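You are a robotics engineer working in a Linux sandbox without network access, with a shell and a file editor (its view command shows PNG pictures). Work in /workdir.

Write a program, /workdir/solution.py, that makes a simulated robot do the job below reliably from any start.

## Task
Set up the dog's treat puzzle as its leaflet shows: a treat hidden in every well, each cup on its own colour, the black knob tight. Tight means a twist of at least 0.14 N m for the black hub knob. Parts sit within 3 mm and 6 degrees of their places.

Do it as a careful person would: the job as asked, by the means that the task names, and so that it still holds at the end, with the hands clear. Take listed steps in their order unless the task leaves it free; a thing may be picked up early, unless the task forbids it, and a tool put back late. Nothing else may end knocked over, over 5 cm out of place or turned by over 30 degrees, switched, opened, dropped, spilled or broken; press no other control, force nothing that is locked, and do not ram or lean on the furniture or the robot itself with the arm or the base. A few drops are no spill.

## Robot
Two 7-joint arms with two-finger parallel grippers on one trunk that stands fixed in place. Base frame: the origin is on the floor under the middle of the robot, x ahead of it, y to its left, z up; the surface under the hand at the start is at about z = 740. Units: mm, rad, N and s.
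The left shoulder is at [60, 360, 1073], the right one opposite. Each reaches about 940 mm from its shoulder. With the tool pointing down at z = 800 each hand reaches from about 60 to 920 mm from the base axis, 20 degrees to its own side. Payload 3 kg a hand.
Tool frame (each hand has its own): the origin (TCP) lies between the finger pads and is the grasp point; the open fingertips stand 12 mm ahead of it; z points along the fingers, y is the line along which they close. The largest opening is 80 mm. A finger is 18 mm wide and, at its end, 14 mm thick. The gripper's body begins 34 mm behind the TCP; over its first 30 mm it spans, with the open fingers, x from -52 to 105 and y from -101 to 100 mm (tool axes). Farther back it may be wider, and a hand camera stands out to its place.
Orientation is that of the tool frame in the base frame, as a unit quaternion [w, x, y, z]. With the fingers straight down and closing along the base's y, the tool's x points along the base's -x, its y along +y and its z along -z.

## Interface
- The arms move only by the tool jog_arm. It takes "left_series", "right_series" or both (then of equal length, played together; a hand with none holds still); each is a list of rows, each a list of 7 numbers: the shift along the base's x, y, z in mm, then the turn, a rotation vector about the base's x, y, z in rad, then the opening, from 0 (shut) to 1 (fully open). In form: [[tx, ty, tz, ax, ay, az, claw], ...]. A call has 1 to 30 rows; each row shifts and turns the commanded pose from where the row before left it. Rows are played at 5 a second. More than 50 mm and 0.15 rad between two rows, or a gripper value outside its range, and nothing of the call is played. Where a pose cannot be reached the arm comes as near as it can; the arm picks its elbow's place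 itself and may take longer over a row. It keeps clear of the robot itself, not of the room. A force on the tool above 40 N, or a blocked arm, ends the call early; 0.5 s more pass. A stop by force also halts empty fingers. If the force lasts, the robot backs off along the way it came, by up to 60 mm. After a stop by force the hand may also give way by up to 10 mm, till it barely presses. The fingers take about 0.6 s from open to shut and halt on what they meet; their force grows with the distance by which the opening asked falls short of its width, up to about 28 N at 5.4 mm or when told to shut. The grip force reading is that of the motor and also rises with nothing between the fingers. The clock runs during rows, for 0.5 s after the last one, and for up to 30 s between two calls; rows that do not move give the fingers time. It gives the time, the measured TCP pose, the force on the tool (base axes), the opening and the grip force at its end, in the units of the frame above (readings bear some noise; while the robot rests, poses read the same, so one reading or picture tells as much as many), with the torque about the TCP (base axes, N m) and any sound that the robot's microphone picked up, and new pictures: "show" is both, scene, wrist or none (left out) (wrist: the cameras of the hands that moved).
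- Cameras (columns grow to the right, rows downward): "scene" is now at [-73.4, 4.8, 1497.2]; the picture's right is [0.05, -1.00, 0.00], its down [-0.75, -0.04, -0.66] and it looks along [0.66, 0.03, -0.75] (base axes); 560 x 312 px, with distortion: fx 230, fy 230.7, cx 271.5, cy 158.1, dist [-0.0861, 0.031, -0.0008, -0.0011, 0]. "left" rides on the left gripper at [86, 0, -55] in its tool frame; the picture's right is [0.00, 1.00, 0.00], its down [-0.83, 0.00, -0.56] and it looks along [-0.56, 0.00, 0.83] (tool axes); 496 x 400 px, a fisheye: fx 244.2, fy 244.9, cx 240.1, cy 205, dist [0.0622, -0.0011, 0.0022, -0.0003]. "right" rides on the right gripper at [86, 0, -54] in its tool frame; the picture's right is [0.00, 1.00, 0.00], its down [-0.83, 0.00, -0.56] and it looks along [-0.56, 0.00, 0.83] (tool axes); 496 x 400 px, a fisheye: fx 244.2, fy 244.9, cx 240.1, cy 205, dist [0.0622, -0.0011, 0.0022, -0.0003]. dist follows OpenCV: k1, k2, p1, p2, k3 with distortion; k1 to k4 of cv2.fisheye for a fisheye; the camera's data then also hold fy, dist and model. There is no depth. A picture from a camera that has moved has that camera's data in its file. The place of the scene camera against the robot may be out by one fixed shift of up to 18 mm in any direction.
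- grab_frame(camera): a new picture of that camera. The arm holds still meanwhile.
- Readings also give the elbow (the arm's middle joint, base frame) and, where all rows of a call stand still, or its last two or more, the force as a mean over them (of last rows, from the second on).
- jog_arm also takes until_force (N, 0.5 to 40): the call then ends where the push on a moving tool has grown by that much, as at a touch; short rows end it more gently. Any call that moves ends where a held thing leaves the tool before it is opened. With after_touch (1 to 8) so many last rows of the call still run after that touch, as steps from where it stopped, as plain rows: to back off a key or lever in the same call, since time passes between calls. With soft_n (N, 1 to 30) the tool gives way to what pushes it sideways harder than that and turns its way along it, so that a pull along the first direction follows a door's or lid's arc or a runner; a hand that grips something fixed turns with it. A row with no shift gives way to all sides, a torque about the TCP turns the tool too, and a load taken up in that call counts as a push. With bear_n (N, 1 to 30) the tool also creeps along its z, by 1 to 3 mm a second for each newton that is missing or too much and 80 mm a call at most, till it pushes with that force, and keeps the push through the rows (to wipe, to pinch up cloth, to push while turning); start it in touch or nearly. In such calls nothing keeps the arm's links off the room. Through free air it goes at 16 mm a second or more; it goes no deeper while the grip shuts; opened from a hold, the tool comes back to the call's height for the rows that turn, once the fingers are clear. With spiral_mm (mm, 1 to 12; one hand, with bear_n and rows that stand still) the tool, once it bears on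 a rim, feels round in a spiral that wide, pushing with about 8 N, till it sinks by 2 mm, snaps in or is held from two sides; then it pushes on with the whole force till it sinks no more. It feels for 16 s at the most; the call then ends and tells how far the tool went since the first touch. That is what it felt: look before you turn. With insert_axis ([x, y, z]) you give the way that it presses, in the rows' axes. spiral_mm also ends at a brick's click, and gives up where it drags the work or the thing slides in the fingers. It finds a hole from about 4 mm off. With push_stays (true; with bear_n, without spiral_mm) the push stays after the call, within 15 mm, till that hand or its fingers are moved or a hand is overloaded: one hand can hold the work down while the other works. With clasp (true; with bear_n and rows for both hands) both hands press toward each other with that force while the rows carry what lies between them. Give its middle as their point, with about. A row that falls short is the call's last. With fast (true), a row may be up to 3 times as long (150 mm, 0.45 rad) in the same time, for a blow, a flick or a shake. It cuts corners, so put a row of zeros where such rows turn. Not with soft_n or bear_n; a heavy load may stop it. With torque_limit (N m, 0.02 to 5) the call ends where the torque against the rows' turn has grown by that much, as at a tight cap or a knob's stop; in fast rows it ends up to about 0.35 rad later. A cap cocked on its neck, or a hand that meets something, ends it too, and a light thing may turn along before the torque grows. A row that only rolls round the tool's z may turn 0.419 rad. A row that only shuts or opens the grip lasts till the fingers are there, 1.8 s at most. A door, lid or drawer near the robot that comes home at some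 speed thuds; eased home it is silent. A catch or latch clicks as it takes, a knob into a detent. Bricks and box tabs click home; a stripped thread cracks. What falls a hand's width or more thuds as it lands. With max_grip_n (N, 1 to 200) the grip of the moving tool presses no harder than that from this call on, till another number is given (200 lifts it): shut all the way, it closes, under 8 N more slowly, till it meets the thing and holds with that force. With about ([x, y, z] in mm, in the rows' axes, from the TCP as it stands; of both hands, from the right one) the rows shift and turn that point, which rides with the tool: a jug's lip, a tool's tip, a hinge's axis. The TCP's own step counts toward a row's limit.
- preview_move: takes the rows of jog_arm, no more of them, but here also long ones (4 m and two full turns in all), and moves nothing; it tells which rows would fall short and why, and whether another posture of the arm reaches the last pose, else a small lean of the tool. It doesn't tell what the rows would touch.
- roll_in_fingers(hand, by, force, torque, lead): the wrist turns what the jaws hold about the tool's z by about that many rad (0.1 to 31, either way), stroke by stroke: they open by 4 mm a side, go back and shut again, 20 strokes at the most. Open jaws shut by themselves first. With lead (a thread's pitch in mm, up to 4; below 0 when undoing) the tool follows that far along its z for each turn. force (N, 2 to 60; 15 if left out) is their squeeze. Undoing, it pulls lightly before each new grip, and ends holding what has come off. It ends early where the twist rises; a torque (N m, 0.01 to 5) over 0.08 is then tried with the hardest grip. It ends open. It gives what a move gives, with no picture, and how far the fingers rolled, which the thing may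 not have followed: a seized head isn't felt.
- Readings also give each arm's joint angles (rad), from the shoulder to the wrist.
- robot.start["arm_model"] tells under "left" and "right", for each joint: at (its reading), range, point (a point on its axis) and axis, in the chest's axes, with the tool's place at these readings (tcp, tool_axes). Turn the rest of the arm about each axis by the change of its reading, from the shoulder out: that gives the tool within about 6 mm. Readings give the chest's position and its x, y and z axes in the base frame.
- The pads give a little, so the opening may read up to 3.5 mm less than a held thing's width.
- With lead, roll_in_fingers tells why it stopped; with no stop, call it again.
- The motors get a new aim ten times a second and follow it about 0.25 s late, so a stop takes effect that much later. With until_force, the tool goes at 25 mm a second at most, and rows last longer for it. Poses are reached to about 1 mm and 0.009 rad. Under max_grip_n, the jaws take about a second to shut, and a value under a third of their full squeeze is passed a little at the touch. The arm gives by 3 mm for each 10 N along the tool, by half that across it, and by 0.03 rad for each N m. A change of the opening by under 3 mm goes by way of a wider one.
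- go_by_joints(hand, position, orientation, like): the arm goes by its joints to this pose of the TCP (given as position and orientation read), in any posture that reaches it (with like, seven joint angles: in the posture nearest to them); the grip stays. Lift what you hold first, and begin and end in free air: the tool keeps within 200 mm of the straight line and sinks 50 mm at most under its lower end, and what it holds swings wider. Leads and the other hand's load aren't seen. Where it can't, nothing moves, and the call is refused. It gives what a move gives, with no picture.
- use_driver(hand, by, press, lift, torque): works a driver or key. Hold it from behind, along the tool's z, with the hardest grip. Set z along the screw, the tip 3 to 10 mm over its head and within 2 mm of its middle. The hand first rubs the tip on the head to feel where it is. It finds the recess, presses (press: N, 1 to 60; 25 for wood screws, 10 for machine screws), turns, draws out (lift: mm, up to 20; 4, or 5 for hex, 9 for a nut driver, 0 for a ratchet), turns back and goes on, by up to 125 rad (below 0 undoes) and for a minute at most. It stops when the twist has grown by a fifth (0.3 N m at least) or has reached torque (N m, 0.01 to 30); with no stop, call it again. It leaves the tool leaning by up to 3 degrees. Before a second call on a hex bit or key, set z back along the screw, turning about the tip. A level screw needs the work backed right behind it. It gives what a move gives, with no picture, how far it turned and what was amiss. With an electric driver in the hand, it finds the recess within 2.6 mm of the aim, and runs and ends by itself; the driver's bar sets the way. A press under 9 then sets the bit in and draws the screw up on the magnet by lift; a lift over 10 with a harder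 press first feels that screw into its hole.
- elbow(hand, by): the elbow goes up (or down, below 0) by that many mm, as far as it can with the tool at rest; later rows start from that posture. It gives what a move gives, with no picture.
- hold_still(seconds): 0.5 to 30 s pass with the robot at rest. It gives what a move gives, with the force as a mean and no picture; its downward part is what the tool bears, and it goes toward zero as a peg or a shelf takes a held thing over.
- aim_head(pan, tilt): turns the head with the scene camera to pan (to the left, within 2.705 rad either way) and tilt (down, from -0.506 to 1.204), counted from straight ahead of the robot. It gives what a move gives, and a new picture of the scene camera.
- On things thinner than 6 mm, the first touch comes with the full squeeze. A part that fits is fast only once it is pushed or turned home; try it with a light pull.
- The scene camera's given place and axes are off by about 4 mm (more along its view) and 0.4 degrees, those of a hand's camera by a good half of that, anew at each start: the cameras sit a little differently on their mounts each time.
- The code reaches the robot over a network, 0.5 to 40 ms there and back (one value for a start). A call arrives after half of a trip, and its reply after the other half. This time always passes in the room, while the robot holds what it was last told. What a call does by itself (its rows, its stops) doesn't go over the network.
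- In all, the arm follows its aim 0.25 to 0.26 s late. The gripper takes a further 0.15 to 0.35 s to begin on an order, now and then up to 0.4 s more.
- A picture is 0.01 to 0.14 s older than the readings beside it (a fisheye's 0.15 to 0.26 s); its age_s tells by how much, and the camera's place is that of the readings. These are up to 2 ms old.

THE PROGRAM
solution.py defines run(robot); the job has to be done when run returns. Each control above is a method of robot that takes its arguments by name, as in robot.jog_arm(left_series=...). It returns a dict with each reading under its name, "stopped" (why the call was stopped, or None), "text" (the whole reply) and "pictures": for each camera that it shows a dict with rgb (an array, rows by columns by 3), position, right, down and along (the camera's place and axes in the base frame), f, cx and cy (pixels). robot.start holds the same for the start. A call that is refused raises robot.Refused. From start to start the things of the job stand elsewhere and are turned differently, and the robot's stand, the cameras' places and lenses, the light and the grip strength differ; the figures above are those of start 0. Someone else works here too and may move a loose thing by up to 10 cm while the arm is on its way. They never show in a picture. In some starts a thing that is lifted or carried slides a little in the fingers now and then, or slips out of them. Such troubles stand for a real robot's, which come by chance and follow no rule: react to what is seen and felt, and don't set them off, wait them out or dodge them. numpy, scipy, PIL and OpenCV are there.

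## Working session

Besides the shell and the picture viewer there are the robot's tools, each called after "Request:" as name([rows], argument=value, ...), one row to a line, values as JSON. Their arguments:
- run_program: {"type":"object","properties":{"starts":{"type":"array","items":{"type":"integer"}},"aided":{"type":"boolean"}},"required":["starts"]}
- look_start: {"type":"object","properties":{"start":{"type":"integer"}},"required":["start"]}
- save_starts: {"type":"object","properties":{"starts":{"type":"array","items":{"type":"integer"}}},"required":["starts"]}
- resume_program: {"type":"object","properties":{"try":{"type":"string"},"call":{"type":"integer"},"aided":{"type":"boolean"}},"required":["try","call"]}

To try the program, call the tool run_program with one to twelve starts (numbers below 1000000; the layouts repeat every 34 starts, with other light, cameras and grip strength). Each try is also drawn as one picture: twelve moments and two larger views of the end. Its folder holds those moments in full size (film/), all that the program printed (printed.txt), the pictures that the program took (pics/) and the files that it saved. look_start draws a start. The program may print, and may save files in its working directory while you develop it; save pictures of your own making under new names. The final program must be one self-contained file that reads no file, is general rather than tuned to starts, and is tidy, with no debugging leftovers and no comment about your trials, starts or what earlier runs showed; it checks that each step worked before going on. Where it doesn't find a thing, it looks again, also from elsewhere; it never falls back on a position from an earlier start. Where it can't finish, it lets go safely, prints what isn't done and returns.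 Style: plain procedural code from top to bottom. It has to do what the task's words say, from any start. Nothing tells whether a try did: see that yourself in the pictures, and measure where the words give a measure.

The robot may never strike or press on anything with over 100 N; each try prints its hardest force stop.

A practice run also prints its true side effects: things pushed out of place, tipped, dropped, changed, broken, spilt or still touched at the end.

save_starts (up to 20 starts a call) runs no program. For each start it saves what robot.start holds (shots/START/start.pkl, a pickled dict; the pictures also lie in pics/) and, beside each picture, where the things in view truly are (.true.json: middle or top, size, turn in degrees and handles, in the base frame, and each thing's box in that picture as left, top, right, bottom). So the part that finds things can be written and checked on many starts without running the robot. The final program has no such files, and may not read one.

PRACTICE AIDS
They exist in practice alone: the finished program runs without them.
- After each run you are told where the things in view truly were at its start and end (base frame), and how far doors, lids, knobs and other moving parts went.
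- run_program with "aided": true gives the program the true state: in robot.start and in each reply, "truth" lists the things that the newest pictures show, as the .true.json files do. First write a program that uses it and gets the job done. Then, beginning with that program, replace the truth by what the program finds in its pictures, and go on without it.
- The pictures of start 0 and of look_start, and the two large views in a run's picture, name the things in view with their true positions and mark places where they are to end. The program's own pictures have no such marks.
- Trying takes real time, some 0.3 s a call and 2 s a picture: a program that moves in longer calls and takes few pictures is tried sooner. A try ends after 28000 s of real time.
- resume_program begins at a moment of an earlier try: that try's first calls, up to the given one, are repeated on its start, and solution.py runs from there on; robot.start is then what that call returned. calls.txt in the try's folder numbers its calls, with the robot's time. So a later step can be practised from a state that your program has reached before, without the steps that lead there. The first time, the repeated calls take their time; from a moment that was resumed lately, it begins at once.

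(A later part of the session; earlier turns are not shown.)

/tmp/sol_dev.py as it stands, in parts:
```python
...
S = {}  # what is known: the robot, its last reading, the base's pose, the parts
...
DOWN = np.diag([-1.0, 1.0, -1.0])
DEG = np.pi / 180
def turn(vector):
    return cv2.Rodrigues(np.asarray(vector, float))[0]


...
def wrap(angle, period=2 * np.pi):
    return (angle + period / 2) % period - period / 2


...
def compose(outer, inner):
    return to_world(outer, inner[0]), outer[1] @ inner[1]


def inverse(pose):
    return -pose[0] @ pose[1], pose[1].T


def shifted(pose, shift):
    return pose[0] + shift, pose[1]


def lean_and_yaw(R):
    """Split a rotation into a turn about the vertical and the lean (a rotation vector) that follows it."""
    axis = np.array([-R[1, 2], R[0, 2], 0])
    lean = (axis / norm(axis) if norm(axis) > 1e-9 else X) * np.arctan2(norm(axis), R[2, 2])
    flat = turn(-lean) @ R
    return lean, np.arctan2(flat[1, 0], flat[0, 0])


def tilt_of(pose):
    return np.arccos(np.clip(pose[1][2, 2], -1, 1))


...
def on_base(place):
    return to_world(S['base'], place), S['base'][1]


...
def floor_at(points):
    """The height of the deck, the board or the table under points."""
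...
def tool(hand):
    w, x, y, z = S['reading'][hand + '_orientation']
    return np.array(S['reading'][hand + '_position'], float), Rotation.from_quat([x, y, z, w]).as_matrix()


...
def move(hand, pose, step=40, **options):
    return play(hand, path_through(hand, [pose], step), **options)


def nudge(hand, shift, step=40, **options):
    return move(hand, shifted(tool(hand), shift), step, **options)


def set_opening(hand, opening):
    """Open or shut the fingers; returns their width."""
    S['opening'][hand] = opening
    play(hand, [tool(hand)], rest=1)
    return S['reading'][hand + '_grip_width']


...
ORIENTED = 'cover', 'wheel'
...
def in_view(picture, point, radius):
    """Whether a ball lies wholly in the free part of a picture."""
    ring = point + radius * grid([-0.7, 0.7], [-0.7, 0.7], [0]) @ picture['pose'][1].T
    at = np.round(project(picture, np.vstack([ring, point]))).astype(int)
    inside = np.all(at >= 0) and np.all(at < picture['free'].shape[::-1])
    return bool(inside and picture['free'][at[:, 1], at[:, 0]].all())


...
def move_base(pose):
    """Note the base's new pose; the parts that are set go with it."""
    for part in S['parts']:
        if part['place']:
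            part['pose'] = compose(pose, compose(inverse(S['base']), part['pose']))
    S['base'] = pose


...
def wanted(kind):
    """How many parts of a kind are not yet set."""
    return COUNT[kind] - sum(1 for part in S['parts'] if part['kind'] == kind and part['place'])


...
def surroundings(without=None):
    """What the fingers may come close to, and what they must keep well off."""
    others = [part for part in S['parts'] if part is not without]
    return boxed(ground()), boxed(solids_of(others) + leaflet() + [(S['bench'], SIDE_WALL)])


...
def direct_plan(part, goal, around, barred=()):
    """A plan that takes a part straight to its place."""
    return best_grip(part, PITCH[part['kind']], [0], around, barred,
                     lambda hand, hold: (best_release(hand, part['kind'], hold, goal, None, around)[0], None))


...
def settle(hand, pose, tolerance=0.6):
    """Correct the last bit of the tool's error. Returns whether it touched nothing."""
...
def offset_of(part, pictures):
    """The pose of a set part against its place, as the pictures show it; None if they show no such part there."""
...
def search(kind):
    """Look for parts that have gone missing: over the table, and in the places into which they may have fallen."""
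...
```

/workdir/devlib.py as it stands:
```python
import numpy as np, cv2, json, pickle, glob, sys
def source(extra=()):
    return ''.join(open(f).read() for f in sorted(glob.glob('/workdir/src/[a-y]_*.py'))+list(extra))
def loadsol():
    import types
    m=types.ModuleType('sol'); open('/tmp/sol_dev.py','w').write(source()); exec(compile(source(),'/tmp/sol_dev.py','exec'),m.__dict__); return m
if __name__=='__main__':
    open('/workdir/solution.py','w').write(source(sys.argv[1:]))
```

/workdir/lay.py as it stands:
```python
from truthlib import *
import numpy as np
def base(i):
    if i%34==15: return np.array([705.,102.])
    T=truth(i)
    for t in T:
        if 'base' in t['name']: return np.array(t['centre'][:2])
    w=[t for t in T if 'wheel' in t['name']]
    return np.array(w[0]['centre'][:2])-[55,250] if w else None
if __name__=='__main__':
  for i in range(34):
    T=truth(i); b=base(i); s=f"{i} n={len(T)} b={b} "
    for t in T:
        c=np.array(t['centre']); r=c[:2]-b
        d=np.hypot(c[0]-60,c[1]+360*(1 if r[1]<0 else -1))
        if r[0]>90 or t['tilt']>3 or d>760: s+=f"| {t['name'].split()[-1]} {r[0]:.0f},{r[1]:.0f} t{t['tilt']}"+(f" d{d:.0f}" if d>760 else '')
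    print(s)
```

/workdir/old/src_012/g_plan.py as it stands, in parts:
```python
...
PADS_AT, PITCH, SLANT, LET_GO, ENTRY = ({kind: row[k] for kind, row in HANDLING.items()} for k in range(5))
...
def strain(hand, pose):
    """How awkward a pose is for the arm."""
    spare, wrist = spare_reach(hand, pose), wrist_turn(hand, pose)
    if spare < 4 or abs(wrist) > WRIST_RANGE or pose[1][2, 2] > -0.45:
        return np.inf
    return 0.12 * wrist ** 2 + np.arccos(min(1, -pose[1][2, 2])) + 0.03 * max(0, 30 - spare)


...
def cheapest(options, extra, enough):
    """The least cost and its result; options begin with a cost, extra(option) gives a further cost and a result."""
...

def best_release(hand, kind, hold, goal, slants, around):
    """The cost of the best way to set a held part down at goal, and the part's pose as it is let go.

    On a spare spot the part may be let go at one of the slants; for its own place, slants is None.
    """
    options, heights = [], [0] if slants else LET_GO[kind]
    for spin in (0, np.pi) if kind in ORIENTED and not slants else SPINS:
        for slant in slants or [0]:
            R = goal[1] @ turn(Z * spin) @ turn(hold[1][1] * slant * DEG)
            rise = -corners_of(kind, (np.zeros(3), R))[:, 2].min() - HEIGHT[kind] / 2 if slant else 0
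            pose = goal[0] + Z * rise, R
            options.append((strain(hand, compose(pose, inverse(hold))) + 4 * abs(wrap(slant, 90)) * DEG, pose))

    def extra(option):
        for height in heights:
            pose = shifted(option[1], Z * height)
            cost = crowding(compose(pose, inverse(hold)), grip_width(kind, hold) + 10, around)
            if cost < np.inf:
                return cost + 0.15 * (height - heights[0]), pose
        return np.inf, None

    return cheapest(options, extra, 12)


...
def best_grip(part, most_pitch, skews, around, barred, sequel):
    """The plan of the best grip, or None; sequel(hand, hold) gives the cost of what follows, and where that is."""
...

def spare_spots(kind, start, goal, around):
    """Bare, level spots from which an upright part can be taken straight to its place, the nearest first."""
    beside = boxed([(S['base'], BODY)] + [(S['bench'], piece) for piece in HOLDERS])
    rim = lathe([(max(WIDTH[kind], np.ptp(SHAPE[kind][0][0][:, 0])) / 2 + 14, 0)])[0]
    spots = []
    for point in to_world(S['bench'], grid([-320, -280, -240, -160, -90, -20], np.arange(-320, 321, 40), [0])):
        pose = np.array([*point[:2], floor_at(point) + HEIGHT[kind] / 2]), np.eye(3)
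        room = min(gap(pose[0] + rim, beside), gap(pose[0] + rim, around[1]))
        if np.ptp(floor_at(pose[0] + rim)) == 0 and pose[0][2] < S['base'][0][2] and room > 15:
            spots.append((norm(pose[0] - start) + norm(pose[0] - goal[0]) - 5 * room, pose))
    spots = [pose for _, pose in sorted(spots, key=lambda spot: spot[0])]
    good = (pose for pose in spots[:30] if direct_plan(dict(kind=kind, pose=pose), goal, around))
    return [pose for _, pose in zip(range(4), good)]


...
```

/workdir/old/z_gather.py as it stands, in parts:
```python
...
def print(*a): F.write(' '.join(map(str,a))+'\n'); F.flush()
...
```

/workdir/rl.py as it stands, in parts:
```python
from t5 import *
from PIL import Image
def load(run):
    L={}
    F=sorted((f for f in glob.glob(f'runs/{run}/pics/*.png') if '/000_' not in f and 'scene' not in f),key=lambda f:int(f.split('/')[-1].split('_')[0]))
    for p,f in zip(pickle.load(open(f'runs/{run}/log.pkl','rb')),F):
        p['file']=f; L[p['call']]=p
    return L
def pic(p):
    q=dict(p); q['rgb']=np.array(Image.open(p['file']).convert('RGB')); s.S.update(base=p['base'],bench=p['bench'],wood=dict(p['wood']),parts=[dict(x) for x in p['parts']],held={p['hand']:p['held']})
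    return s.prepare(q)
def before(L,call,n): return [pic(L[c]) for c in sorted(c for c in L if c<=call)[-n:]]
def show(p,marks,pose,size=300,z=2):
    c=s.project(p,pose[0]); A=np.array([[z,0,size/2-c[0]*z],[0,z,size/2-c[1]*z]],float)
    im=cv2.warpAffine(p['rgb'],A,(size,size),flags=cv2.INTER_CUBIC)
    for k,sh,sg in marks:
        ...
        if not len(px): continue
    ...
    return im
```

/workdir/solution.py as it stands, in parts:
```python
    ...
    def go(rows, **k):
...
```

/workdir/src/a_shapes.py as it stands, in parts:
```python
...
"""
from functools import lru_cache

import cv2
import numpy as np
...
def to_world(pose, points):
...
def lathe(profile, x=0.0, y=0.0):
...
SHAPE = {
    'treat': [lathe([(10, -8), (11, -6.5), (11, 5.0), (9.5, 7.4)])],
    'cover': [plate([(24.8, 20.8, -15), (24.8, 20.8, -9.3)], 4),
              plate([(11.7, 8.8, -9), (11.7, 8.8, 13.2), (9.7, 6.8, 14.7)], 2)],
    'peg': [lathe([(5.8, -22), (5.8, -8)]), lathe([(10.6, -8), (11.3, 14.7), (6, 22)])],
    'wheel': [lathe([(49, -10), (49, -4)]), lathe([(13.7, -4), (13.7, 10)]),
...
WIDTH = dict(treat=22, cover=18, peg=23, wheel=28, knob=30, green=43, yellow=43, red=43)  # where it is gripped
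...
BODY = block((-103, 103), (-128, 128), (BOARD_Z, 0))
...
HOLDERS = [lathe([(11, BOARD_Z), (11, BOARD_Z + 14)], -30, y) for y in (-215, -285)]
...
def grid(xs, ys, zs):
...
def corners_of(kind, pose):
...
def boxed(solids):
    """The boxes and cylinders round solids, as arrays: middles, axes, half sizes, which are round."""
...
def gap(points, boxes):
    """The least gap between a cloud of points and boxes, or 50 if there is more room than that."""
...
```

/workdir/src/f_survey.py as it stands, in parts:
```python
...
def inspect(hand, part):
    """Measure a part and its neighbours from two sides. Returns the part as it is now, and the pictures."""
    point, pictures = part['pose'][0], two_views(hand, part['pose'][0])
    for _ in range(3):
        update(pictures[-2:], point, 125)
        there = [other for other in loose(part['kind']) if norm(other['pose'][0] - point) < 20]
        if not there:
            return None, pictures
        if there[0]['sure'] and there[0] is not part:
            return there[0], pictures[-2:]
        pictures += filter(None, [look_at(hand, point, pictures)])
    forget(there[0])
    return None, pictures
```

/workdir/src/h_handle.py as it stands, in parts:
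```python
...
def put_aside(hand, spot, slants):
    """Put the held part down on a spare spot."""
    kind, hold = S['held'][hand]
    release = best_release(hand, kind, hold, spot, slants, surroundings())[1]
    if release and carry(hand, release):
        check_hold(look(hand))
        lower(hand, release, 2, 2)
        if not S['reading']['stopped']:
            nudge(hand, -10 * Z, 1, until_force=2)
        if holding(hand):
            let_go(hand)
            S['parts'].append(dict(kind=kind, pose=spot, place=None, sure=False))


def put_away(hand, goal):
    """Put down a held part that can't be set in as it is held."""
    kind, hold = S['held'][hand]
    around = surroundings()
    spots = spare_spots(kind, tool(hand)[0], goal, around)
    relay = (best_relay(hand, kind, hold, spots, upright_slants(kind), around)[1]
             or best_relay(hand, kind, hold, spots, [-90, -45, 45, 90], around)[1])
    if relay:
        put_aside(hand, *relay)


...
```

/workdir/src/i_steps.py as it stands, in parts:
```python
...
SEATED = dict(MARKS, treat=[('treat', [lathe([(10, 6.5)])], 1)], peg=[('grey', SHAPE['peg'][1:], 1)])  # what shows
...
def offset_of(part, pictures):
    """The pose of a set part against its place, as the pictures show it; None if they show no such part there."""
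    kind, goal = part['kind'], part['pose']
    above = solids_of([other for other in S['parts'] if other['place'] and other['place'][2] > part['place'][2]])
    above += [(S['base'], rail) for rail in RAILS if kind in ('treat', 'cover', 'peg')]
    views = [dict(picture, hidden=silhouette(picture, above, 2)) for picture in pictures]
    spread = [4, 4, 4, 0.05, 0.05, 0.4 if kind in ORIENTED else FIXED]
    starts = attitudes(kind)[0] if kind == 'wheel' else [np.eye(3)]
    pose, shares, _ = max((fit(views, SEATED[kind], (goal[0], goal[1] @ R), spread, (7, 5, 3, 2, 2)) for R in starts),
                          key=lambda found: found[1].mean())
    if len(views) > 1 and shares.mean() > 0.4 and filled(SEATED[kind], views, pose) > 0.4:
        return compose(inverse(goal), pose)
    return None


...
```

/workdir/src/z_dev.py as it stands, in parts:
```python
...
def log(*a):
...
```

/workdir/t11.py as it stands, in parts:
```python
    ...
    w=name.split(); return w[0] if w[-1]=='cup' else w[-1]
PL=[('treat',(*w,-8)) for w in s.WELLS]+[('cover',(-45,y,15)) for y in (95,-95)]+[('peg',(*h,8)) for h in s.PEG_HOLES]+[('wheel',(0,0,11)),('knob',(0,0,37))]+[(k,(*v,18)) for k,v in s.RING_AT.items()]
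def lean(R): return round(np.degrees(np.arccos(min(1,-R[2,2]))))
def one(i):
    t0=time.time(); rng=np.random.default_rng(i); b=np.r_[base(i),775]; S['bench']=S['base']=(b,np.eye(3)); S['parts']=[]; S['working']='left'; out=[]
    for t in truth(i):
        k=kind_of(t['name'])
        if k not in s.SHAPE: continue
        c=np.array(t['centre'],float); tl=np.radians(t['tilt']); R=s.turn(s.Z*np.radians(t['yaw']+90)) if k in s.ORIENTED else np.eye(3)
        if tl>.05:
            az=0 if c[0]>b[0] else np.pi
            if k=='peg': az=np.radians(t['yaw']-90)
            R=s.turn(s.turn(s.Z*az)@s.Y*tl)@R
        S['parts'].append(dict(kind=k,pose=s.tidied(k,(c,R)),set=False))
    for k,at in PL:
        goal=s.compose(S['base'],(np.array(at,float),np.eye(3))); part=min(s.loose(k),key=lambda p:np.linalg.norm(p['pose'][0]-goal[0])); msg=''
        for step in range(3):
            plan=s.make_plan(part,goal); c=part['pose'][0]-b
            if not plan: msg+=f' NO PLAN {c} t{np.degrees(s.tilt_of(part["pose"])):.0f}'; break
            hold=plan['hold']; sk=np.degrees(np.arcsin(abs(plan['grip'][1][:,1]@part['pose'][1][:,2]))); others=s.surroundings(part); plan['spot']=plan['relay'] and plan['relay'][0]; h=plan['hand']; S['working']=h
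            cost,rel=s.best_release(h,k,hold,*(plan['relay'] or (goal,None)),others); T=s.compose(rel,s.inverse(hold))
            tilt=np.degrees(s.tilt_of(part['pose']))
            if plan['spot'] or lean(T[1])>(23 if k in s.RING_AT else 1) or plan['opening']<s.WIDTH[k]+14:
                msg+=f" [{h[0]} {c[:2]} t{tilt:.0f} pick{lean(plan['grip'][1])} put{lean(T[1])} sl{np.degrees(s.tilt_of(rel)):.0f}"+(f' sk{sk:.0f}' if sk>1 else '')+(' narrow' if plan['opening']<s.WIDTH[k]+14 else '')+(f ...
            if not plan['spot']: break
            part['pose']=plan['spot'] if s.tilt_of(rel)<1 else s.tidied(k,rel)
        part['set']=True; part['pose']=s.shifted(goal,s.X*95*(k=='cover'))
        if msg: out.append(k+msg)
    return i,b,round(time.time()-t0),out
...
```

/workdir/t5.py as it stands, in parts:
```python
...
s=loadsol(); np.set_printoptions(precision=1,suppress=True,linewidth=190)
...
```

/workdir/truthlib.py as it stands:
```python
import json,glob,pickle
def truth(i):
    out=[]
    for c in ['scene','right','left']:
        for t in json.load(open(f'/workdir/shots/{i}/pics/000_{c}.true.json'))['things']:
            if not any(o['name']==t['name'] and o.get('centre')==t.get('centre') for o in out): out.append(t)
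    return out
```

```bash
cd /workdir; export OMP_NUM_THREADS=1; cat > t17.py <<'E'
# offset_of on logged pairs of close pictures: true positives and negatives
from rl import *
import re
s.S['rings']=dict(zip(s.CUPS,s.RING_WELLS))
_fit=s.fit; Q=[]
def fit(*a,**k):
    r=_fit(*a,**k); Q.append(r[1]); return r
s.fit=fit; _f=s.filled; Fl=[]
def filled(*a):
    r=_f(*a); Fl.append(r); return r
s.filled=filled
ALLP=[(k,p) for k,v in s.PLACES.items() for p in v]+[(k,(*s.S['rings'][k],17)) for k in s.CUPS]
neg={}
for run in ('012_start0','012_start17','012_start20'):
    L=load(run); done=[]
    for line in open(f'runs/{run}/log.txt'):
        m=re.search(r'#(\d+) seen_at -> (\w+)',line)
        if not m: continue
        P=before(L,int(m[1]),2); s.S['base']=s.shifted(s.S['base'],s.Z)
        todo=[x for x in ALLP if x not in done]; this=[x for x in todo if x[0]==m[2]][:1] or [x for x in done if x[0]==m[2]]; done+=this
        s.S['parts']=[dict(kind=k,pose=s.on_base(p),place=p) for k,p in done]
        for k,p in this+[x for x in todo if x not in this]:
            part=dict(kind=k,pose=s.on_base(p),place=p)
            if not all(s.in_view(q,part['pose'][0],20) and np.linalg.norm(q['pose'][0]-part['pose'][0])<200 for q in P): continue
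            Q.clear(); Fl.clear(); o=s.offset_of(part,P); q=max(Q,key=np.mean)
            if (k,p) in this: print(run[4:],k,o and (o[0],round(np.degrees(s.tilt_of(o))),round(np.degrees(s.lean_and_yaw(o[1])[1]),1)),(q*100).round(),np.array(Fl)*100)
            else:
                neg.setdefault(k,[]).append(q.mean())
                if o: print('   FALSE',run,m[1],k,p,o[0],q*100,Fl)
print({k:(len(v),round(max(v),2)) for k,v in neg.items()})
E
time python3 t17.py
```

```text
start0 treat (array([-0.6, -0.1, -0.1]), 2, np.float64(-0.0)) [83. 94.] [99.7]
start0 treat (array([-0.2,  0.3, -0. ]), 2, np.float64(-0.0)) [79. 67.] [99.7]
start0 treat (array([ 1.4,  0.3, -0.7]), 2, np.float64(0.0)) [57. 76.] [74.7]
start0 treat (array([ 0.9, -0.6, -1.4]), 1, np.float64(-0.0)) [74. 73.] [84.9]
start0 treat (array([ 0.5,  0.2, -0.7]), 1, np.float64(-0.0)) [61. 77.] [84.3]
start0 cover (array([-0.6,  0.4,  0.1]), 1, np.float64(0.2)) [87. 97.] [98.4]
start0 cover (array([ 0.1,  0. , -0.5]), 1, np.float64(-0.8)) [66. 97.] [98.5]
start0 peg (array([0.1, 0.5, 1.1]), 0, np.float64(-0.0)) [97. 94.] [98.7]
start0 peg (array([-0.5,  0.9,  1.1]), 0, np.float64(0.0)) [97. 97.] [86.6]
start0 wheel (array([-0.5, -0.8,  0.7]), 1, np.float64(6.1)) [87. 73.] [84.5]
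start0 knob (array([-1.1, -0. ,  0.2]), 0, np.float64(-0.0)) [64. 83.] [78.9]
start0 green (array([-0.2, -0.1,  0.5]), 1, np.float64(-0.0)) [88. 86.] [97.1]
start0 yellow (array([0.1, 0.1, 0.1]), 0, np.float64(-0.0)) [99. 98.] [93.8]
start0 red (array([ 0.8, -0.7, -0.1]), 3, np.float64(0.0)) [64. 50.] [77.6]
start17 treat (array([ 0.3, -0.4, -0.4]), 1, np.float64(0.0)) [70. 76.] [99.7]
start17 treat (array([ 0.6,  1.2, -0.7]), 2, np.float64(0.0)) [58. 89.] [98.6]
start17 treat (array([-0.8, -0.1, -1.3]), 0, np.float64(0.0)) [51. 46.] [60.]
start17 treat (array([ 1.3,  0.2, -0.7]), 1, np.float64(-0.0)) [60. 74.] [85.5]
start17 treat (array([ 1.5,  0.4, -0.6]), 1, np.float64(-0.0)) [73. 80.] [83.2]
start17 cover (array([ 0.9, -0.1, -0.5]), 1, np.float64(-0.2)) [95. 99.] [98.6]
start20 treat (array([ 0.5,  1. , -0.4]), 3, np.float64(0.0)) [70. 92.] [91.4]
start20 treat (array([ 0.7, -0.1, -1. ]), 1, np.float64(0.0)) [61. 74.] [99.7]
start20 treat (array([-0.1, -0.7, -0.8]), 1, np.float64(-0.0)) [64. 57.] [73.4]
start20 treat (array([-0.1, -0.1, -0.7]), 1, np.float64(-0.0)) [61. 78.] [82.8]
start20 treat (array([ 1.1,  0.3, -0.9]), 1, np.float64(-0.0)) [76. 80.] [84.8]
start20 cover (array([ 0.1, -0.3, -1. ]), 1, np.float64(0.0)) [99. 98.] [98.6]
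start20 cover (array([-0. , -0.4, -0.6]), 0, np.float64(-0.3)) [99. 97.] [98.3]
start20 peg (array([-0.1, -0.2,  0.9]), 0, np.float64(0.0)) [94. 97.] [98.6]
start20 peg (array([0.9, 0. , 0.2]), 0, np.float64(-0.0)) [94. 97.] [98.3]
start20 wheel (array([1. , 0.1, 0.7]), 1, np.float64(-0.8)) [83. 68.] [84.4]
start20 knob (array([-0.6, -0.4, -0.3]), 0, np.float64(-0.0)) [66. 61.] [72.5]
start20 green (array([ 0.6, -0.4, -0.4]), 1, np.float64(0.0)) [96. 87.] [96.6]
start20 yellow (array([-0. ,  0.2, -0.5]), 0, np.float64(-0.0)) [97. 93.] [91.1]
start20 red (array([-0.1,  0.1, -0.6]), 1, np.float64(-0.0)) [71. 63.] [71.3]
{'treat': (16, np.float64(0.31)), 'cover': (9, np.float64(0.0)), 'peg': (17, np.float64(0.01)), 'wheel': (19, np.float64(0.13)), 'knob': (18, np.float64(0.12)), 'green': (13, np.float64(0.23)), 'yellow': (9, np.float64(0.21)), 'red': (9, np.float64(0.2))}
real	0m34.138s
user	0m32.998s
sys	0m0.226s
```

```bash
cd /workdir; export OMP_NUM_THREADS=1; python3 - <<'E'
t=open('t11.py').read()
t=t.replace("(*w,-8)","(*w,-9)").replace("(-45,y,15)","(-50,y,15)").replace("(*h,8)","(*h,6)").replace("(0,0,11)","(0,0,10)").replace("[(k,(*v,18)) for k,v in s.RING_AT.items()]","[(k,(*v,17)) for k,v in zip(s.CUPS,s.RING_WELLS)]").replace("775]","776]").replace("set=False","place=None").replace("part['set']=True","part['place']=at").replace("s.RING_AT","s.CUPS").replace("s.X*95","s.X*100")
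open('t11.py','w').write(t)
t=open('t17.py').read()
t=t.replace("neg.setdefault(k,[]).append(q.mean())","neg.setdefault(k,[]).append(max([0]+[_f(s.SEATED[k],P,part['pose'])]))").replace("<200 for","<230 for").replace("if (k,p) in this: print","if (k,p) in this:\n                if k=='treat' and abs(p[1])>90: print")
open('t17.py','w').write(t)
E
python3 t17.py & python3 t11.py 1 2 14 22 33 | cut -c1-700; wait
```

```text
start0 treat (array([-0.8,  1.5, -1.3]), 1, np.float64(-0.0)) [78. 80.] [92.8]
start0 treat (array([-1.3, -0.6, -0.6]), 1, np.float64(-0.0)) [65. 70.] [93.4]
start17 treat (array([-1. , -0.9,  0.2]), 0, np.float64(0.0)) [74. 73.] [94.4]
start17 treat (array([-0.4,  0.1,  0.6]), 0, np.float64(-0.0)) [71. 79.] [97.]
start20 treat (array([-0.8, -0.4, -0.8]), 1, np.float64(0.0)) [62. 81.] [96.8]
start20 treat (array([-0.5,  0.2, -0.8]), 1, np.float64(0.0)) [78. 58.] [97.7]
{'treat': (26, np.float64(0.08)), 'cover': (9, np.float64(0.14)), 'peg': (19, np.float64(0.14)), 'wheel': (20, np.float64(0.01)), 'knob': (18, np.float64(0.08)), 'green': (18, np.float64(0.29)), 'yellow': (9, np.float64(0.24)), 'red': (11, np.float64(0.23))}
1 | [655.   2.] | 54s | treat [r [-208.  145.] t90 pick23 put52 sl15 via[-160.  160.]] | peg [r [ 127. -325.] t87 pick27 put60 sl0 via[ -90. -240.]]
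2 | [705.  52.] | 23s | knob [r [ 140. -259.] t36 pick1 put22 sl15 via[-160. -200.]]
14 | [705.  52.] | 67s | treat [l [151. 260.] t90 pick8 put8 sl90 via[-90. 280.]] [l [-90. 280.] t90 pick30 put45 sl15 via[-90. 280.]] | peg [r [ 166. -262.] t87 pick18 put15 sl90 via[-160. -200.]] [r [-160. -200.] t90 pick0 put0 sl90 via[-160. -200.]] [r [-160. -200.] t90 pick0 put0 sl90 via[-160. -200.]]
22 | [655. -48.] | 45s | treat [r [-207.    3.] t0 pick12 put0 sl0 sk12 narrow via[-160.    0.]] | treat [r [-212.   45.] t90 pick30 put45 sl15 via[-160.   40.]] | peg [l [-238.  -38.] t87 pick42 put45 sl0]
33 | [705. -48.] | 22s | peg NO PLAN [ 248. -259.  -14.] t0
```

```bash
cd /workdir; export OMP_NUM_THREADS=1; cat > t18.py <<'E'
from t11 import *
def f(a):
    b,at,hole=a; S['bench']=S['base']=(np.r_[b,776.],np.eye(3)); S['working']='right'
    S['parts']=[dict(kind='cover',pose=s.on_base(p),place=p) for p in s.PLACES['cover']]
    goal=s.on_base((12,hole,6)); out=''
    for az in range(0,360,30):
        c=S['base'][0]+[*at,0]; c[2]=s.floor_at(c)+11; part=dict(kind='peg',pose=(c,s.turn(s.Z*np.radians(az))@s.turn(s.Y*np.radians(87))),place=None)
        p=s.direct_plan(part,goal,s.surroundings(part)); out+=f" {az}:{p['hand'][0]+str(lean(p['grip'][1])) if p else '-'}"
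    return f'{b} {at} {hole}'+out
A=[(b,at,h) for b in ((705,52),(655,2)) for at in ((-160,-200),(-240,0),(-160,120)) for h in (95,-95)]
with mp.Pool(2) as pool:
    for r in pool.imap(f,A): print(r)
E
time python3 t18.py; python3 lay.py | grep -i peg | cut -c1-220
```

```text
(705, 52) (-160, -200) 95 0:r34 30:l42 60:r34 90:r42 120:l34 150:r49 180:r34 210:r34 240:r34 270:- 300:r49 330:r49
(705, 52) (-160, -200) -95 0:r34 30:r42 60:r34 90:r42 120:l34 150:r49 180:r49 210:r34 240:r34 270:r34 300:r42 330:r42
(705, 52) (-240, 0) 95 0:l34 30:l34 60:l34 90:r49 120:r49 150:r49 180:l42 210:l42 240:l42 270:l42 300:l34 330:l34
(705, 52) (-240, 0) -95 0:r34 30:r34 60:r34 90:r42 120:r42 150:r42 180:r42 210:r42 240:l42 270:l42 300:l34 330:r34
(705, 52) (-160, 120) 95 0:- 30:- 60:- 90:l34 120:l34 150:r49 180:r49 210:r34 240:r34 270:- 300:- 330:-
(705, 52) (-160, 120) -95 0:- 30:- 60:- 90:l34 120:l34 150:r49 180:r49 210:r34 240:r34 270:- 300:- 330:-
(655, 2) (-160, -200) 95 0:r34 30:r42 60:r34 90:r42 120:l34 150:r49 180:r34 210:r34 240:r34 270:r34 300:r42 330:r42
(655, 2) (-160, -200) -95 0:r34 30:r42 60:r34 90:r42 120:l34 150:r49 180:r49 210:r34 240:r34 270:r34 300:r42 330:r42
(655, 2) (-240, 0) 95 0:l34 30:r34 60:r34 90:r42 120:r42 150:r42 180:l42 210:l42 240:l42 270:l42 300:l34 330:l34
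(655, 2) (-240, 0) -95 0:r34 30:r34 60:r34 90:r42 120:r42 150:r42 180:r42 210:r42 240:l42 270:l42 300:l34 330:r34
(655, 2) (-160, 120) 95 0:- 30:- 60:- 90:r34 120:l34 150:r49 180:r49 210:r34 240:r34 270:- 300:- 330:-
(655, 2) (-160, 120) -95 0:- 30:- 60:- 90:r34 120:r42 150:r49 180:r49 210:r34 240:r34 270:- 300:- 330:-
1 n=16 b=[655.   2.] | treat -208,145 t90| peg 128,-268 t0| peg 127,-325 t87
2 n=16 b=[705.  52.] | peg 123,-415 t0 d768| knob 140,-259 t36 d800
3 n=16 b=[755.  52.] | treat -205,44 t34| cup 65,-205 t0 d788| cup 65,-355 t0 d762| peg 130,-340 t0 d828
4 n=16 b=[655.   2.] | treat -213,65 t90| cup 242,-395 t0 d838| peg 218,-278 t0 d817
6 n=16 b=[755.   2.] | cup 65,-205 t0 d776| cup 65,-280 t0 d764| peg 123,-333 t0 d819
11 n=16 b=[705.   2.] | treat -208,154 t90| cup -208,-239 t17| cup 149,-354 t17 d794| cup 145,-250 t20 d798| peg 141,-419 t0 d788
14 n=16 b=[705.  52.] | treat 151,260 t90 d797| cup 145,-372 t20 d791| cover -217,169 t11| cover -202,270 t17| peg 166,-262 t87 d825| knob -205,-122 t26
18 n=16 b=[655.  52.] | cup 150,-337 t16| cover -212,261 t12| peg 138,-418 t0
22 n=16 b=[655. -48.] | treat -212,45 t90| cup 163,-298 t0| peg -238,-38 t87
24 n=16 b=[655.   2.] | treat -209,-97 t90| cup 224,-296 t0 d822| cover -212,207 t12| peg 161,-281 t0 d760
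26 n=16 b=[705. 152.] | cup 130,-362 t0 d789| peg 142,-299 t0 d815
27 n=16 b=[705. 102.] | treat -207,40 t90| cup 152,-332 t15 d808| peg 172,-258 t0 d842
30 n=16 b=[705.   2.] | cup 154,-373 t14 d799| peg 165,-289 t0 d813
31 n=16 b=[655.  52.] | cover 190,268 t0 d786| peg 149,-306 t0
32 n=16 b=[705.   2.] | treat -208,247 t90| treat -205,65 t34| treat -205,-39 t34| peg 222,-367 t0 d867
33 n=16 b=[705. -48.] | cover -219,176 t10| peg 248,-259 t0 d895| cover -211,258 t13| peg 133,-366 t0 d780
real	1m23.651s
user	2m39.874s
sys	0m0.141s
```

```bash
cd /workdir; export OMP_NUM_THREADS=1; python3 - <<'E'
def sub(f,*pairs):
    p='src/'+f; t=open(p).read()
    for a,b in pairs:
        assert t.count(a)==1,(f,a,t.count(a)); t=t.replace(a,b)
    open(p,'w').write(t)
sub('g_plan.py',
("""            options.append((strain(hand, compose(pose, inverse(hold))) + 4 * abs(wrap(slant, 90)) * DEG, pose))
""","""            cost = 2 * (1 + R[0, 2]) if abs(slant) == 90 else 4 * abs(slant) * DEG
            options.append((cost + strain(hand, compose(pose, inverse(hold))), pose))
"""),
("""    On a spare spot the part may be let go at one of the slants; for its own place, slants is None.
""","""    On a spare spot the part may be let go at one of the slants; if it is to lie, it is best gripped again with its top
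    toward the robot. For the part's own place, slants is None.
"""))
sub('i_steps.py',("shares.mean() > 0.4 and filled(SEATED[kind], views, pose) > 0.4","shares.mean() > 0.33 and filled(SEATED[kind], views, pose) > 0.42"))
E
python3 t11.py 14 1 | cut -c1-500
cat > src/z_exp.py <<'E'

# ---- experiments, keyed by where the base is
_set_all, _insert, _let_go, _screw = set_all, insert, let_go, screw_home
def _mode():
    b = np.round((S['bench'][0][:2] - [5, 2]) / 50) * 50 + [5, 2]
    return _MODES.get((int(b[0]), int(b[1]), int(round(_D['x0']))))
def set_all(kind):
    m = _mode()
    if m == 'knob' and kind not in ('wheel', 'knob'): return
    if m == 'spiral' and kind not in ('cover', 'peg', 'wheel', 'green'): return
    if m == 'spiral' and kind == 'green' and wanted(kind):
        log('FAKE BASE MOVE'); move_base((S['base'][0] + [-45, 30, 0], turn(Z * 0.15) @ S['base'][1]))
    _set_all(kind)
def insert(hand, release, entry):
    kind = S['held'][hand][0]
    if _mode() == 'spiral' and _D.get('done') != (kind, wanted(kind)):
        _D['done'] = (kind, wanted(kind)); release = shifted(release, np.array([1.2, 2.2, 0]) * (1.5 if kind == 'green' else 1)); log('FAKE ERROR')
    r = _insert(hand, release, entry)
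    if _mode() == 'knob' and kind == 'wheel' and r:
        t = tool(hand); c = compose(t, S['held'][hand][1])[0]; R = turn(Z * 0.5); log('FAKE YAW'); move(hand, (c + R @ (t[0] - c) + Z, R @ t[1]))
    return r
def screw_home(hand):
    r = _screw(hand)
    if _mode() == 'knob':
        move(hand, (S['base'][0] + Z * 38, tool(hand)[1]), 4, until_force=3); settle(hand, (S['base'][0] + Z * 38, tool(hand)[1])); set_opening(hand, 0)
        def step(a, show):
            S['reading'] = S['robot'].jog_arm(**{hand + '_series': [[0, 0, 0, 0, 0, a, 0]] + [[0] * 7] * 3}, **show)
            return lean_and_yaw(tool(hand)[1] @ DOWN)[1] / DEG, S['reading'][hand + '_wrist_torque'][2]
        def state(): step(0, dict(show='scene')); log([(t['name'].split()[-1], t['centre'], t['yaw']) for t in _D['truth'] if t['name'].split()[-1] in ('knob', 'wheel', 'base')])
        state(); out = []
        for i in range(16):
            out.append(step(-0.008, {}))
            if abs(out[-1][1]) > 0.2: break
        log('ON', ' '.join(f'{a:.1f}:{b:.2f}' for a, b in out)); state()
        log('OFF', ' '.join('%.1f:%.2f' % step(0.015, {}) for i in range(30))); state()
        set_opening(hand, 46); nudge(hand, 40 * Z, 12)
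    return r
_run2 = run
def run(robot):
    _D['x0'] = robot.start['right_position'][1]; _run2(robot)
E
python3 - <<'E'
import pickle
from lay import base
M={}
for i,m in ((0,'knob'),(20,'spiral')):
    st=pickle.load(open(f'/workdir/shots/{i}/start.pkl','rb')); b=base(i); M[(int(b[0]),int(b[1]),int(round(st['right_position'][1])))]=m
for i in (17,1,14,22,2,9,19,21,28,32):
    st=pickle.load(open(f'/workdir/shots/{i}/start.pkl','rb')); b=base(i); k=(int(b[0]),int(b[1]),int(round(st['right_position'][1]))); assert k not in M,i
print(M); open('/workdir/src/z_exp.py','a').write(f'_MODES = {M}\n')
E
python3 devlib.py src/z_dev.py src/z_exp.py; python3 -c "
import ast,builtins
src=open('/workdir/solution.py').read(); t=ast.parse(src); g={}; import os; os.chdir('/tmp'); exec(compile(src,'s','exec'),g)
import dis,types
def walk(c):
    for i in dis.get_instructions(c):
        if i.opname=='LOAD_GLOBAL' and i.argval not in g and not hasattr(builtins,i.argval): print('undefined',c.co_name,i.argval)
    for k in c.co_consts:
        if isinstance(k,types.CodeType): walk(k)
walk(compile(src,'s','exec'))"
```

```text
14 | [705.  52.] | 70s | treat [l [151. 260.] t90 pick8 put8 sl90 via[-90. 280.]] [l [-90. 280.] t90 pick30 put30 sl30 via[-90. 280.]] | peg [r [ 166. -262.] t87 pick18 put15 sl90 via[-160. -200.]] [r [-160. -200.] t90 pick8 put8 sl90 via[-160. -200.]] [r [-160. -200.] t90 pick8 put8 sl90 via[-160. -200.]]
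1 | [655.   2.] | 43s | treat [r [-208.  145.] t90 pick23 put52 sl15 via[-160.  160.]] | peg [r [ 127. -325.] t87 pick27 put60 sl0 via[ -90. -240.]]
{(655, 102, -156): 'knob', (655, 52, -285): 'spiral'}
```

```bash
cd /workdir; export OMP_NUM_THREADS=1; cat > t19.py <<'E'
from t11 import *
import t11
_mp=s.make_plan; n=[0]
def mk(part,goal,*a):
    if part['kind']=='peg' and s.tilt_of(part['pose'])>1:
        b=S['base'][0]; print('peg',part['pose'][0]-b,part['pose'][1][:,2]*100,'goal',goal[0]-b,[(p['kind'],p['pose'][0]-b) for p in S['parts'] if not p['place']]); n[0]+=1
        if n[0]==2:
            out=''
            for az in range(0,360,30):
                q=dict(part,pose=(part['pose'][0],s.turn(s.Z*np.radians(az))@s.turn(s.Y*np.radians(87))))
                p=s.direct_plan(q,goal,s.surroundings(part)); out+=f" {az}:{p['hand'][0]+str(lean(p['grip'][1])) if p else '-'}"
            print(out); sys.exit()
    return _mp(part,goal,*a)
s.make_plan=mk; one(14)
E
python3 t19.py
```

```text
peg [ 166. -262.  -25.] [100.   7.   5.] goal [12. 95.  6.] [('red', array([-281., -119.,  -19.])), ('yellow', array([  65., -280.,  -10.])), ('green', array([ 145., -372.,  -13.])), ('peg', array([-182., -308.,   -5.])), ('peg', array([ 166., -262.,  -25.])), ('wheel', array([ 55., 250., -17.])), ('knob', array([-205., -122.,  -22.]))]
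peg [-160. -200.  -16.] [-97. -26.   0.] goal [12. 95.  6.] [('red', array([-281., -119.,  -19.])), ('yellow', array([  65., -280.,  -10.])), ('green', array([ 145., -372.,  -13.])), ('peg', array([-182., -308.,   -5.])), ('peg', array([-160., -200.,  -16.])), ('wheel', array([ 55., 250., -17.])), ('knob', array([-205., -122.,  -22.]))]
 0:r34 30:l42 60:r34 90:r42 120:l34 150:r49 180:r57 210:l34 240:r34 270:- 300:r34 330:-
```

```bash
cd /workdir; export OMP_NUM_THREADS=1; python3 - <<'E'
p='src/g_plan.py'; t=open(p).read()
a=t.index('def best_release('); b=t.index('    def extra(option):\n        for height in heights')
t=t[:a]+'''def resting(kind, point, R):
    """The pose in which a part, turned like this, touches the ground under a point."""
    return np.array([*point[:2], floor_at(point) - corners_of(kind, (np.zeros(3), R))[:, 2].min()]), R


def best_release(hand, kind, hold, goal, slants, around):
    """The cost of the best way to set a held part down at goal, and the part's pose as it is let go.

    On a spare spot the part may be let go at one of the slants (degrees); for its own place, slants is None.
    """
    if slants:
        poses = [resting(kind, goal[0], turn(Z * spin) @ turn(hold[1][1] * slant * DEG))
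                 for spin in SPINS for slant in slants]
    else:
        poses = [(goal[0], goal[1] @ turn(Z * spin)) for spin in ((0, np.pi) if kind in ORIENTED else SPINS)]
    options = [(strain(hand, compose(pose, inverse(hold))) + 4 * tilt_of(compose(inverse(goal), pose)), pose)
               for pose in poses]
    heights = [0] if slants else LET_GO[kind]

'''+t[b:]
a=t.index('def spare_spots(')
t=t[:a]+'''def bare_points(kind, start, goal, around):
    """Level points on the table or the board with room for a part, the nearest to its way first."""
    beside = boxed([(S['base'], BODY)] + [(S['bench'], piece) for piece in HOLDERS])
    ring = lathe([(max(WIDTH[kind], np.ptp(SHAPE[kind][0][0][:, 0])) / 2 + 14, 0)])[0]
    found = []
    for point in to_world(S['bench'], grid([-320, -280, -240, -160, -90, -20], np.arange(-320, 321, 40), [0])):
        point = resting(kind, point, np.eye(3))[0]
        room = min(gap(point + ring, beside), gap(point + ring, around[1]))
        if np.ptp(floor_at(point + ring)) == 0 and floor_at(point) < S['base'][0][2] and room > 15:
            found.append((norm(point - start) + norm(point - goal[0]) - 5 * room, point))
    return [point for _, point in sorted(found, key=lambda entry: entry[0])][:30]


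def upright_spots(kind, points, goal, around):
    """A few poses in which a part may stand on these points, to be taken from there straight to its place."""
    poses = (resting(kind, point, np.eye(3)) for point in points)
    return list(islice((pose for pose in poses if direct_plan(dict(kind=kind, pose=pose), goal, around)), 4))


def best_relay(hand, kind, hold, spots, slants, around):
    """The cost of putting a held part down on the best of the spots, and that spot with the slants."""
    def extra(option):
        return best_release(hand, kind, hold, option[1], slants, around)[0], (option[1], slants)

    return cheapest([(0.15 * k, spot) for k, spot in enumerate(spots)], extra, 2)


def upright_slants(kind):
    return sorted({SLANT[kind] * share for share in (-1, -0.5, 0, 0.5, 1)})


def relay_plan(part, spots, slants, skews, around, barred=()):
    """A plan that takes a part to one of the spots."""
    return best_grip(part, 150, skews, around, barred,
                     lambda hand, hold: best_relay(hand, part['kind'], hold, spots, slants, around))


def make_plan(part, goal, barred=()):
    """Hand, grip and opening for a part, and where to put it down if it must be gripped anew; or None.

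    A part goes straight to its place if it can. Else it is first stood on a spare spot; one that lies where it can't
    be raised is first laid where it can.
    """
    kind, around = part['kind'], surroundings(part)
    plan = direct_plan(part, goal, around, barred)
    if plan:
        return plan
    points = bare_points(kind, part['pose'][0], goal, around)
    spots, slants = upright_spots(kind, points, goal, around), upright_slants(kind)
    plan = relay_plan(part, spots, slants, [0], around, barred)
    if not plan and tilt_of(part['pose']) > 60 * DEG:
        laid = (dict(kind=kind, pose=resting(kind, point, turn(Z * way * DEG) @ turn(Y * np.pi / 2)))
                for point in points[:8] for way in (180, 120, 240))
        good = (one['pose'] for one in laid
                if direct_plan(one, goal, around) or relay_plan(one, spots, slants, [0], around))
        plan = relay_plan(part, list(islice(good, 3)), [-90, 90], [0, -6, 6], around, barred)
    return plan or relay_plan(part, spots, slants, [-12, -6, 6, 12], around, barred)
'''
open(p,'w').write(t)
def sub(f,*pairs):
    p='src/'+f; t=open(p).read()
    for a,b in pairs:
        assert t.count(a)==1,(f,a,t.count(a)); t=t.replace(a,b)
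    open(p,'w').write(t)
sub('a_shapes.py',("from functools import lru_cache\n","from functools import lru_cache\nfrom itertools import islice\n"))
sub('h_handle.py',("spots = spare_spots(kind, tool(hand)[0], goal, around)","spots = upright_spots(kind, bare_points(kind, tool(hand)[0], goal, around), goal, around)"),(", sure=False","")) 
sub('f_survey.py',("if there[0]['sure'] and there[0] is not part:","if there[0] is not part and there[0].get('sure'):"))
E
cat > chk.py <<'E'
import builtins,dis,types,os
src=open('/workdir/solution.py').read(); g={}; os.chdir('/tmp'); exec(compile(src,'s','exec'),g); used=set()
def walk(c):
    for i in dis.get_instructions(c):
        if i.opname in('LOAD_GLOBAL','LOAD_NAME'):
            used.add(i.argval)
            if i.argval not in g and not hasattr(builtins,i.argval) and i.opname=='LOAD_GLOBAL': print('undefined',c.co_name,i.argval)
    for k in c.co_consts:
        if isinstance(k,types.CodeType): walk(k)
walk(compile(src,'s','exec')); print('unused',[k for k in g if k not in used and k not in('run','__builtins__','__doc__')])
E
awk 'length>120{print FILENAME": "FNR": "length}' src/[a-y]*.py; python3 t11.py 14 1 22 2 | cut -c1-500; python3 devlib.py src/z_dev.py src/z_exp.py; python3 chk.py
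```

```text
14 | [705.  52.] | 68s | treat [l [151. 260.] t90 pick8 put8 sl90 via[-90. 280.]] [l [-90. 280.] t90 pick30 put30 sl30 via[-90. 280.]] | peg [r [ 166. -262.] t87 pick18 put15 sl90 sk12 via[-160. -200.]] [l [-160. -200.] t90 pick52 put38 sl0]
1 | [655.   2.] | 33s | treat [r [-208.  145.] t90 pick23 put52 sl15 via[-160.  160.]] | peg [r [ 127. -325.] t87 pick27 put60 sl0 via[ -90. -240.]]
22 | [655. -48.] | 37s | treat [r [-207.    3.] t0 pick12 put0 sl0 sk12 narrow via[-160.    0.]] | treat [r [-212.   45.] t90 pick30 put45 sl15 via[-160.   40.]] | peg [l [-238.  -38.] t87 pick42 put45 sl0]
2 | [705.  52.] | 10s | knob [r [ 140. -259.] t36 pick1 put22 sl15 via[-160. -200.]]
unused ['_kind', '_let_go']
```

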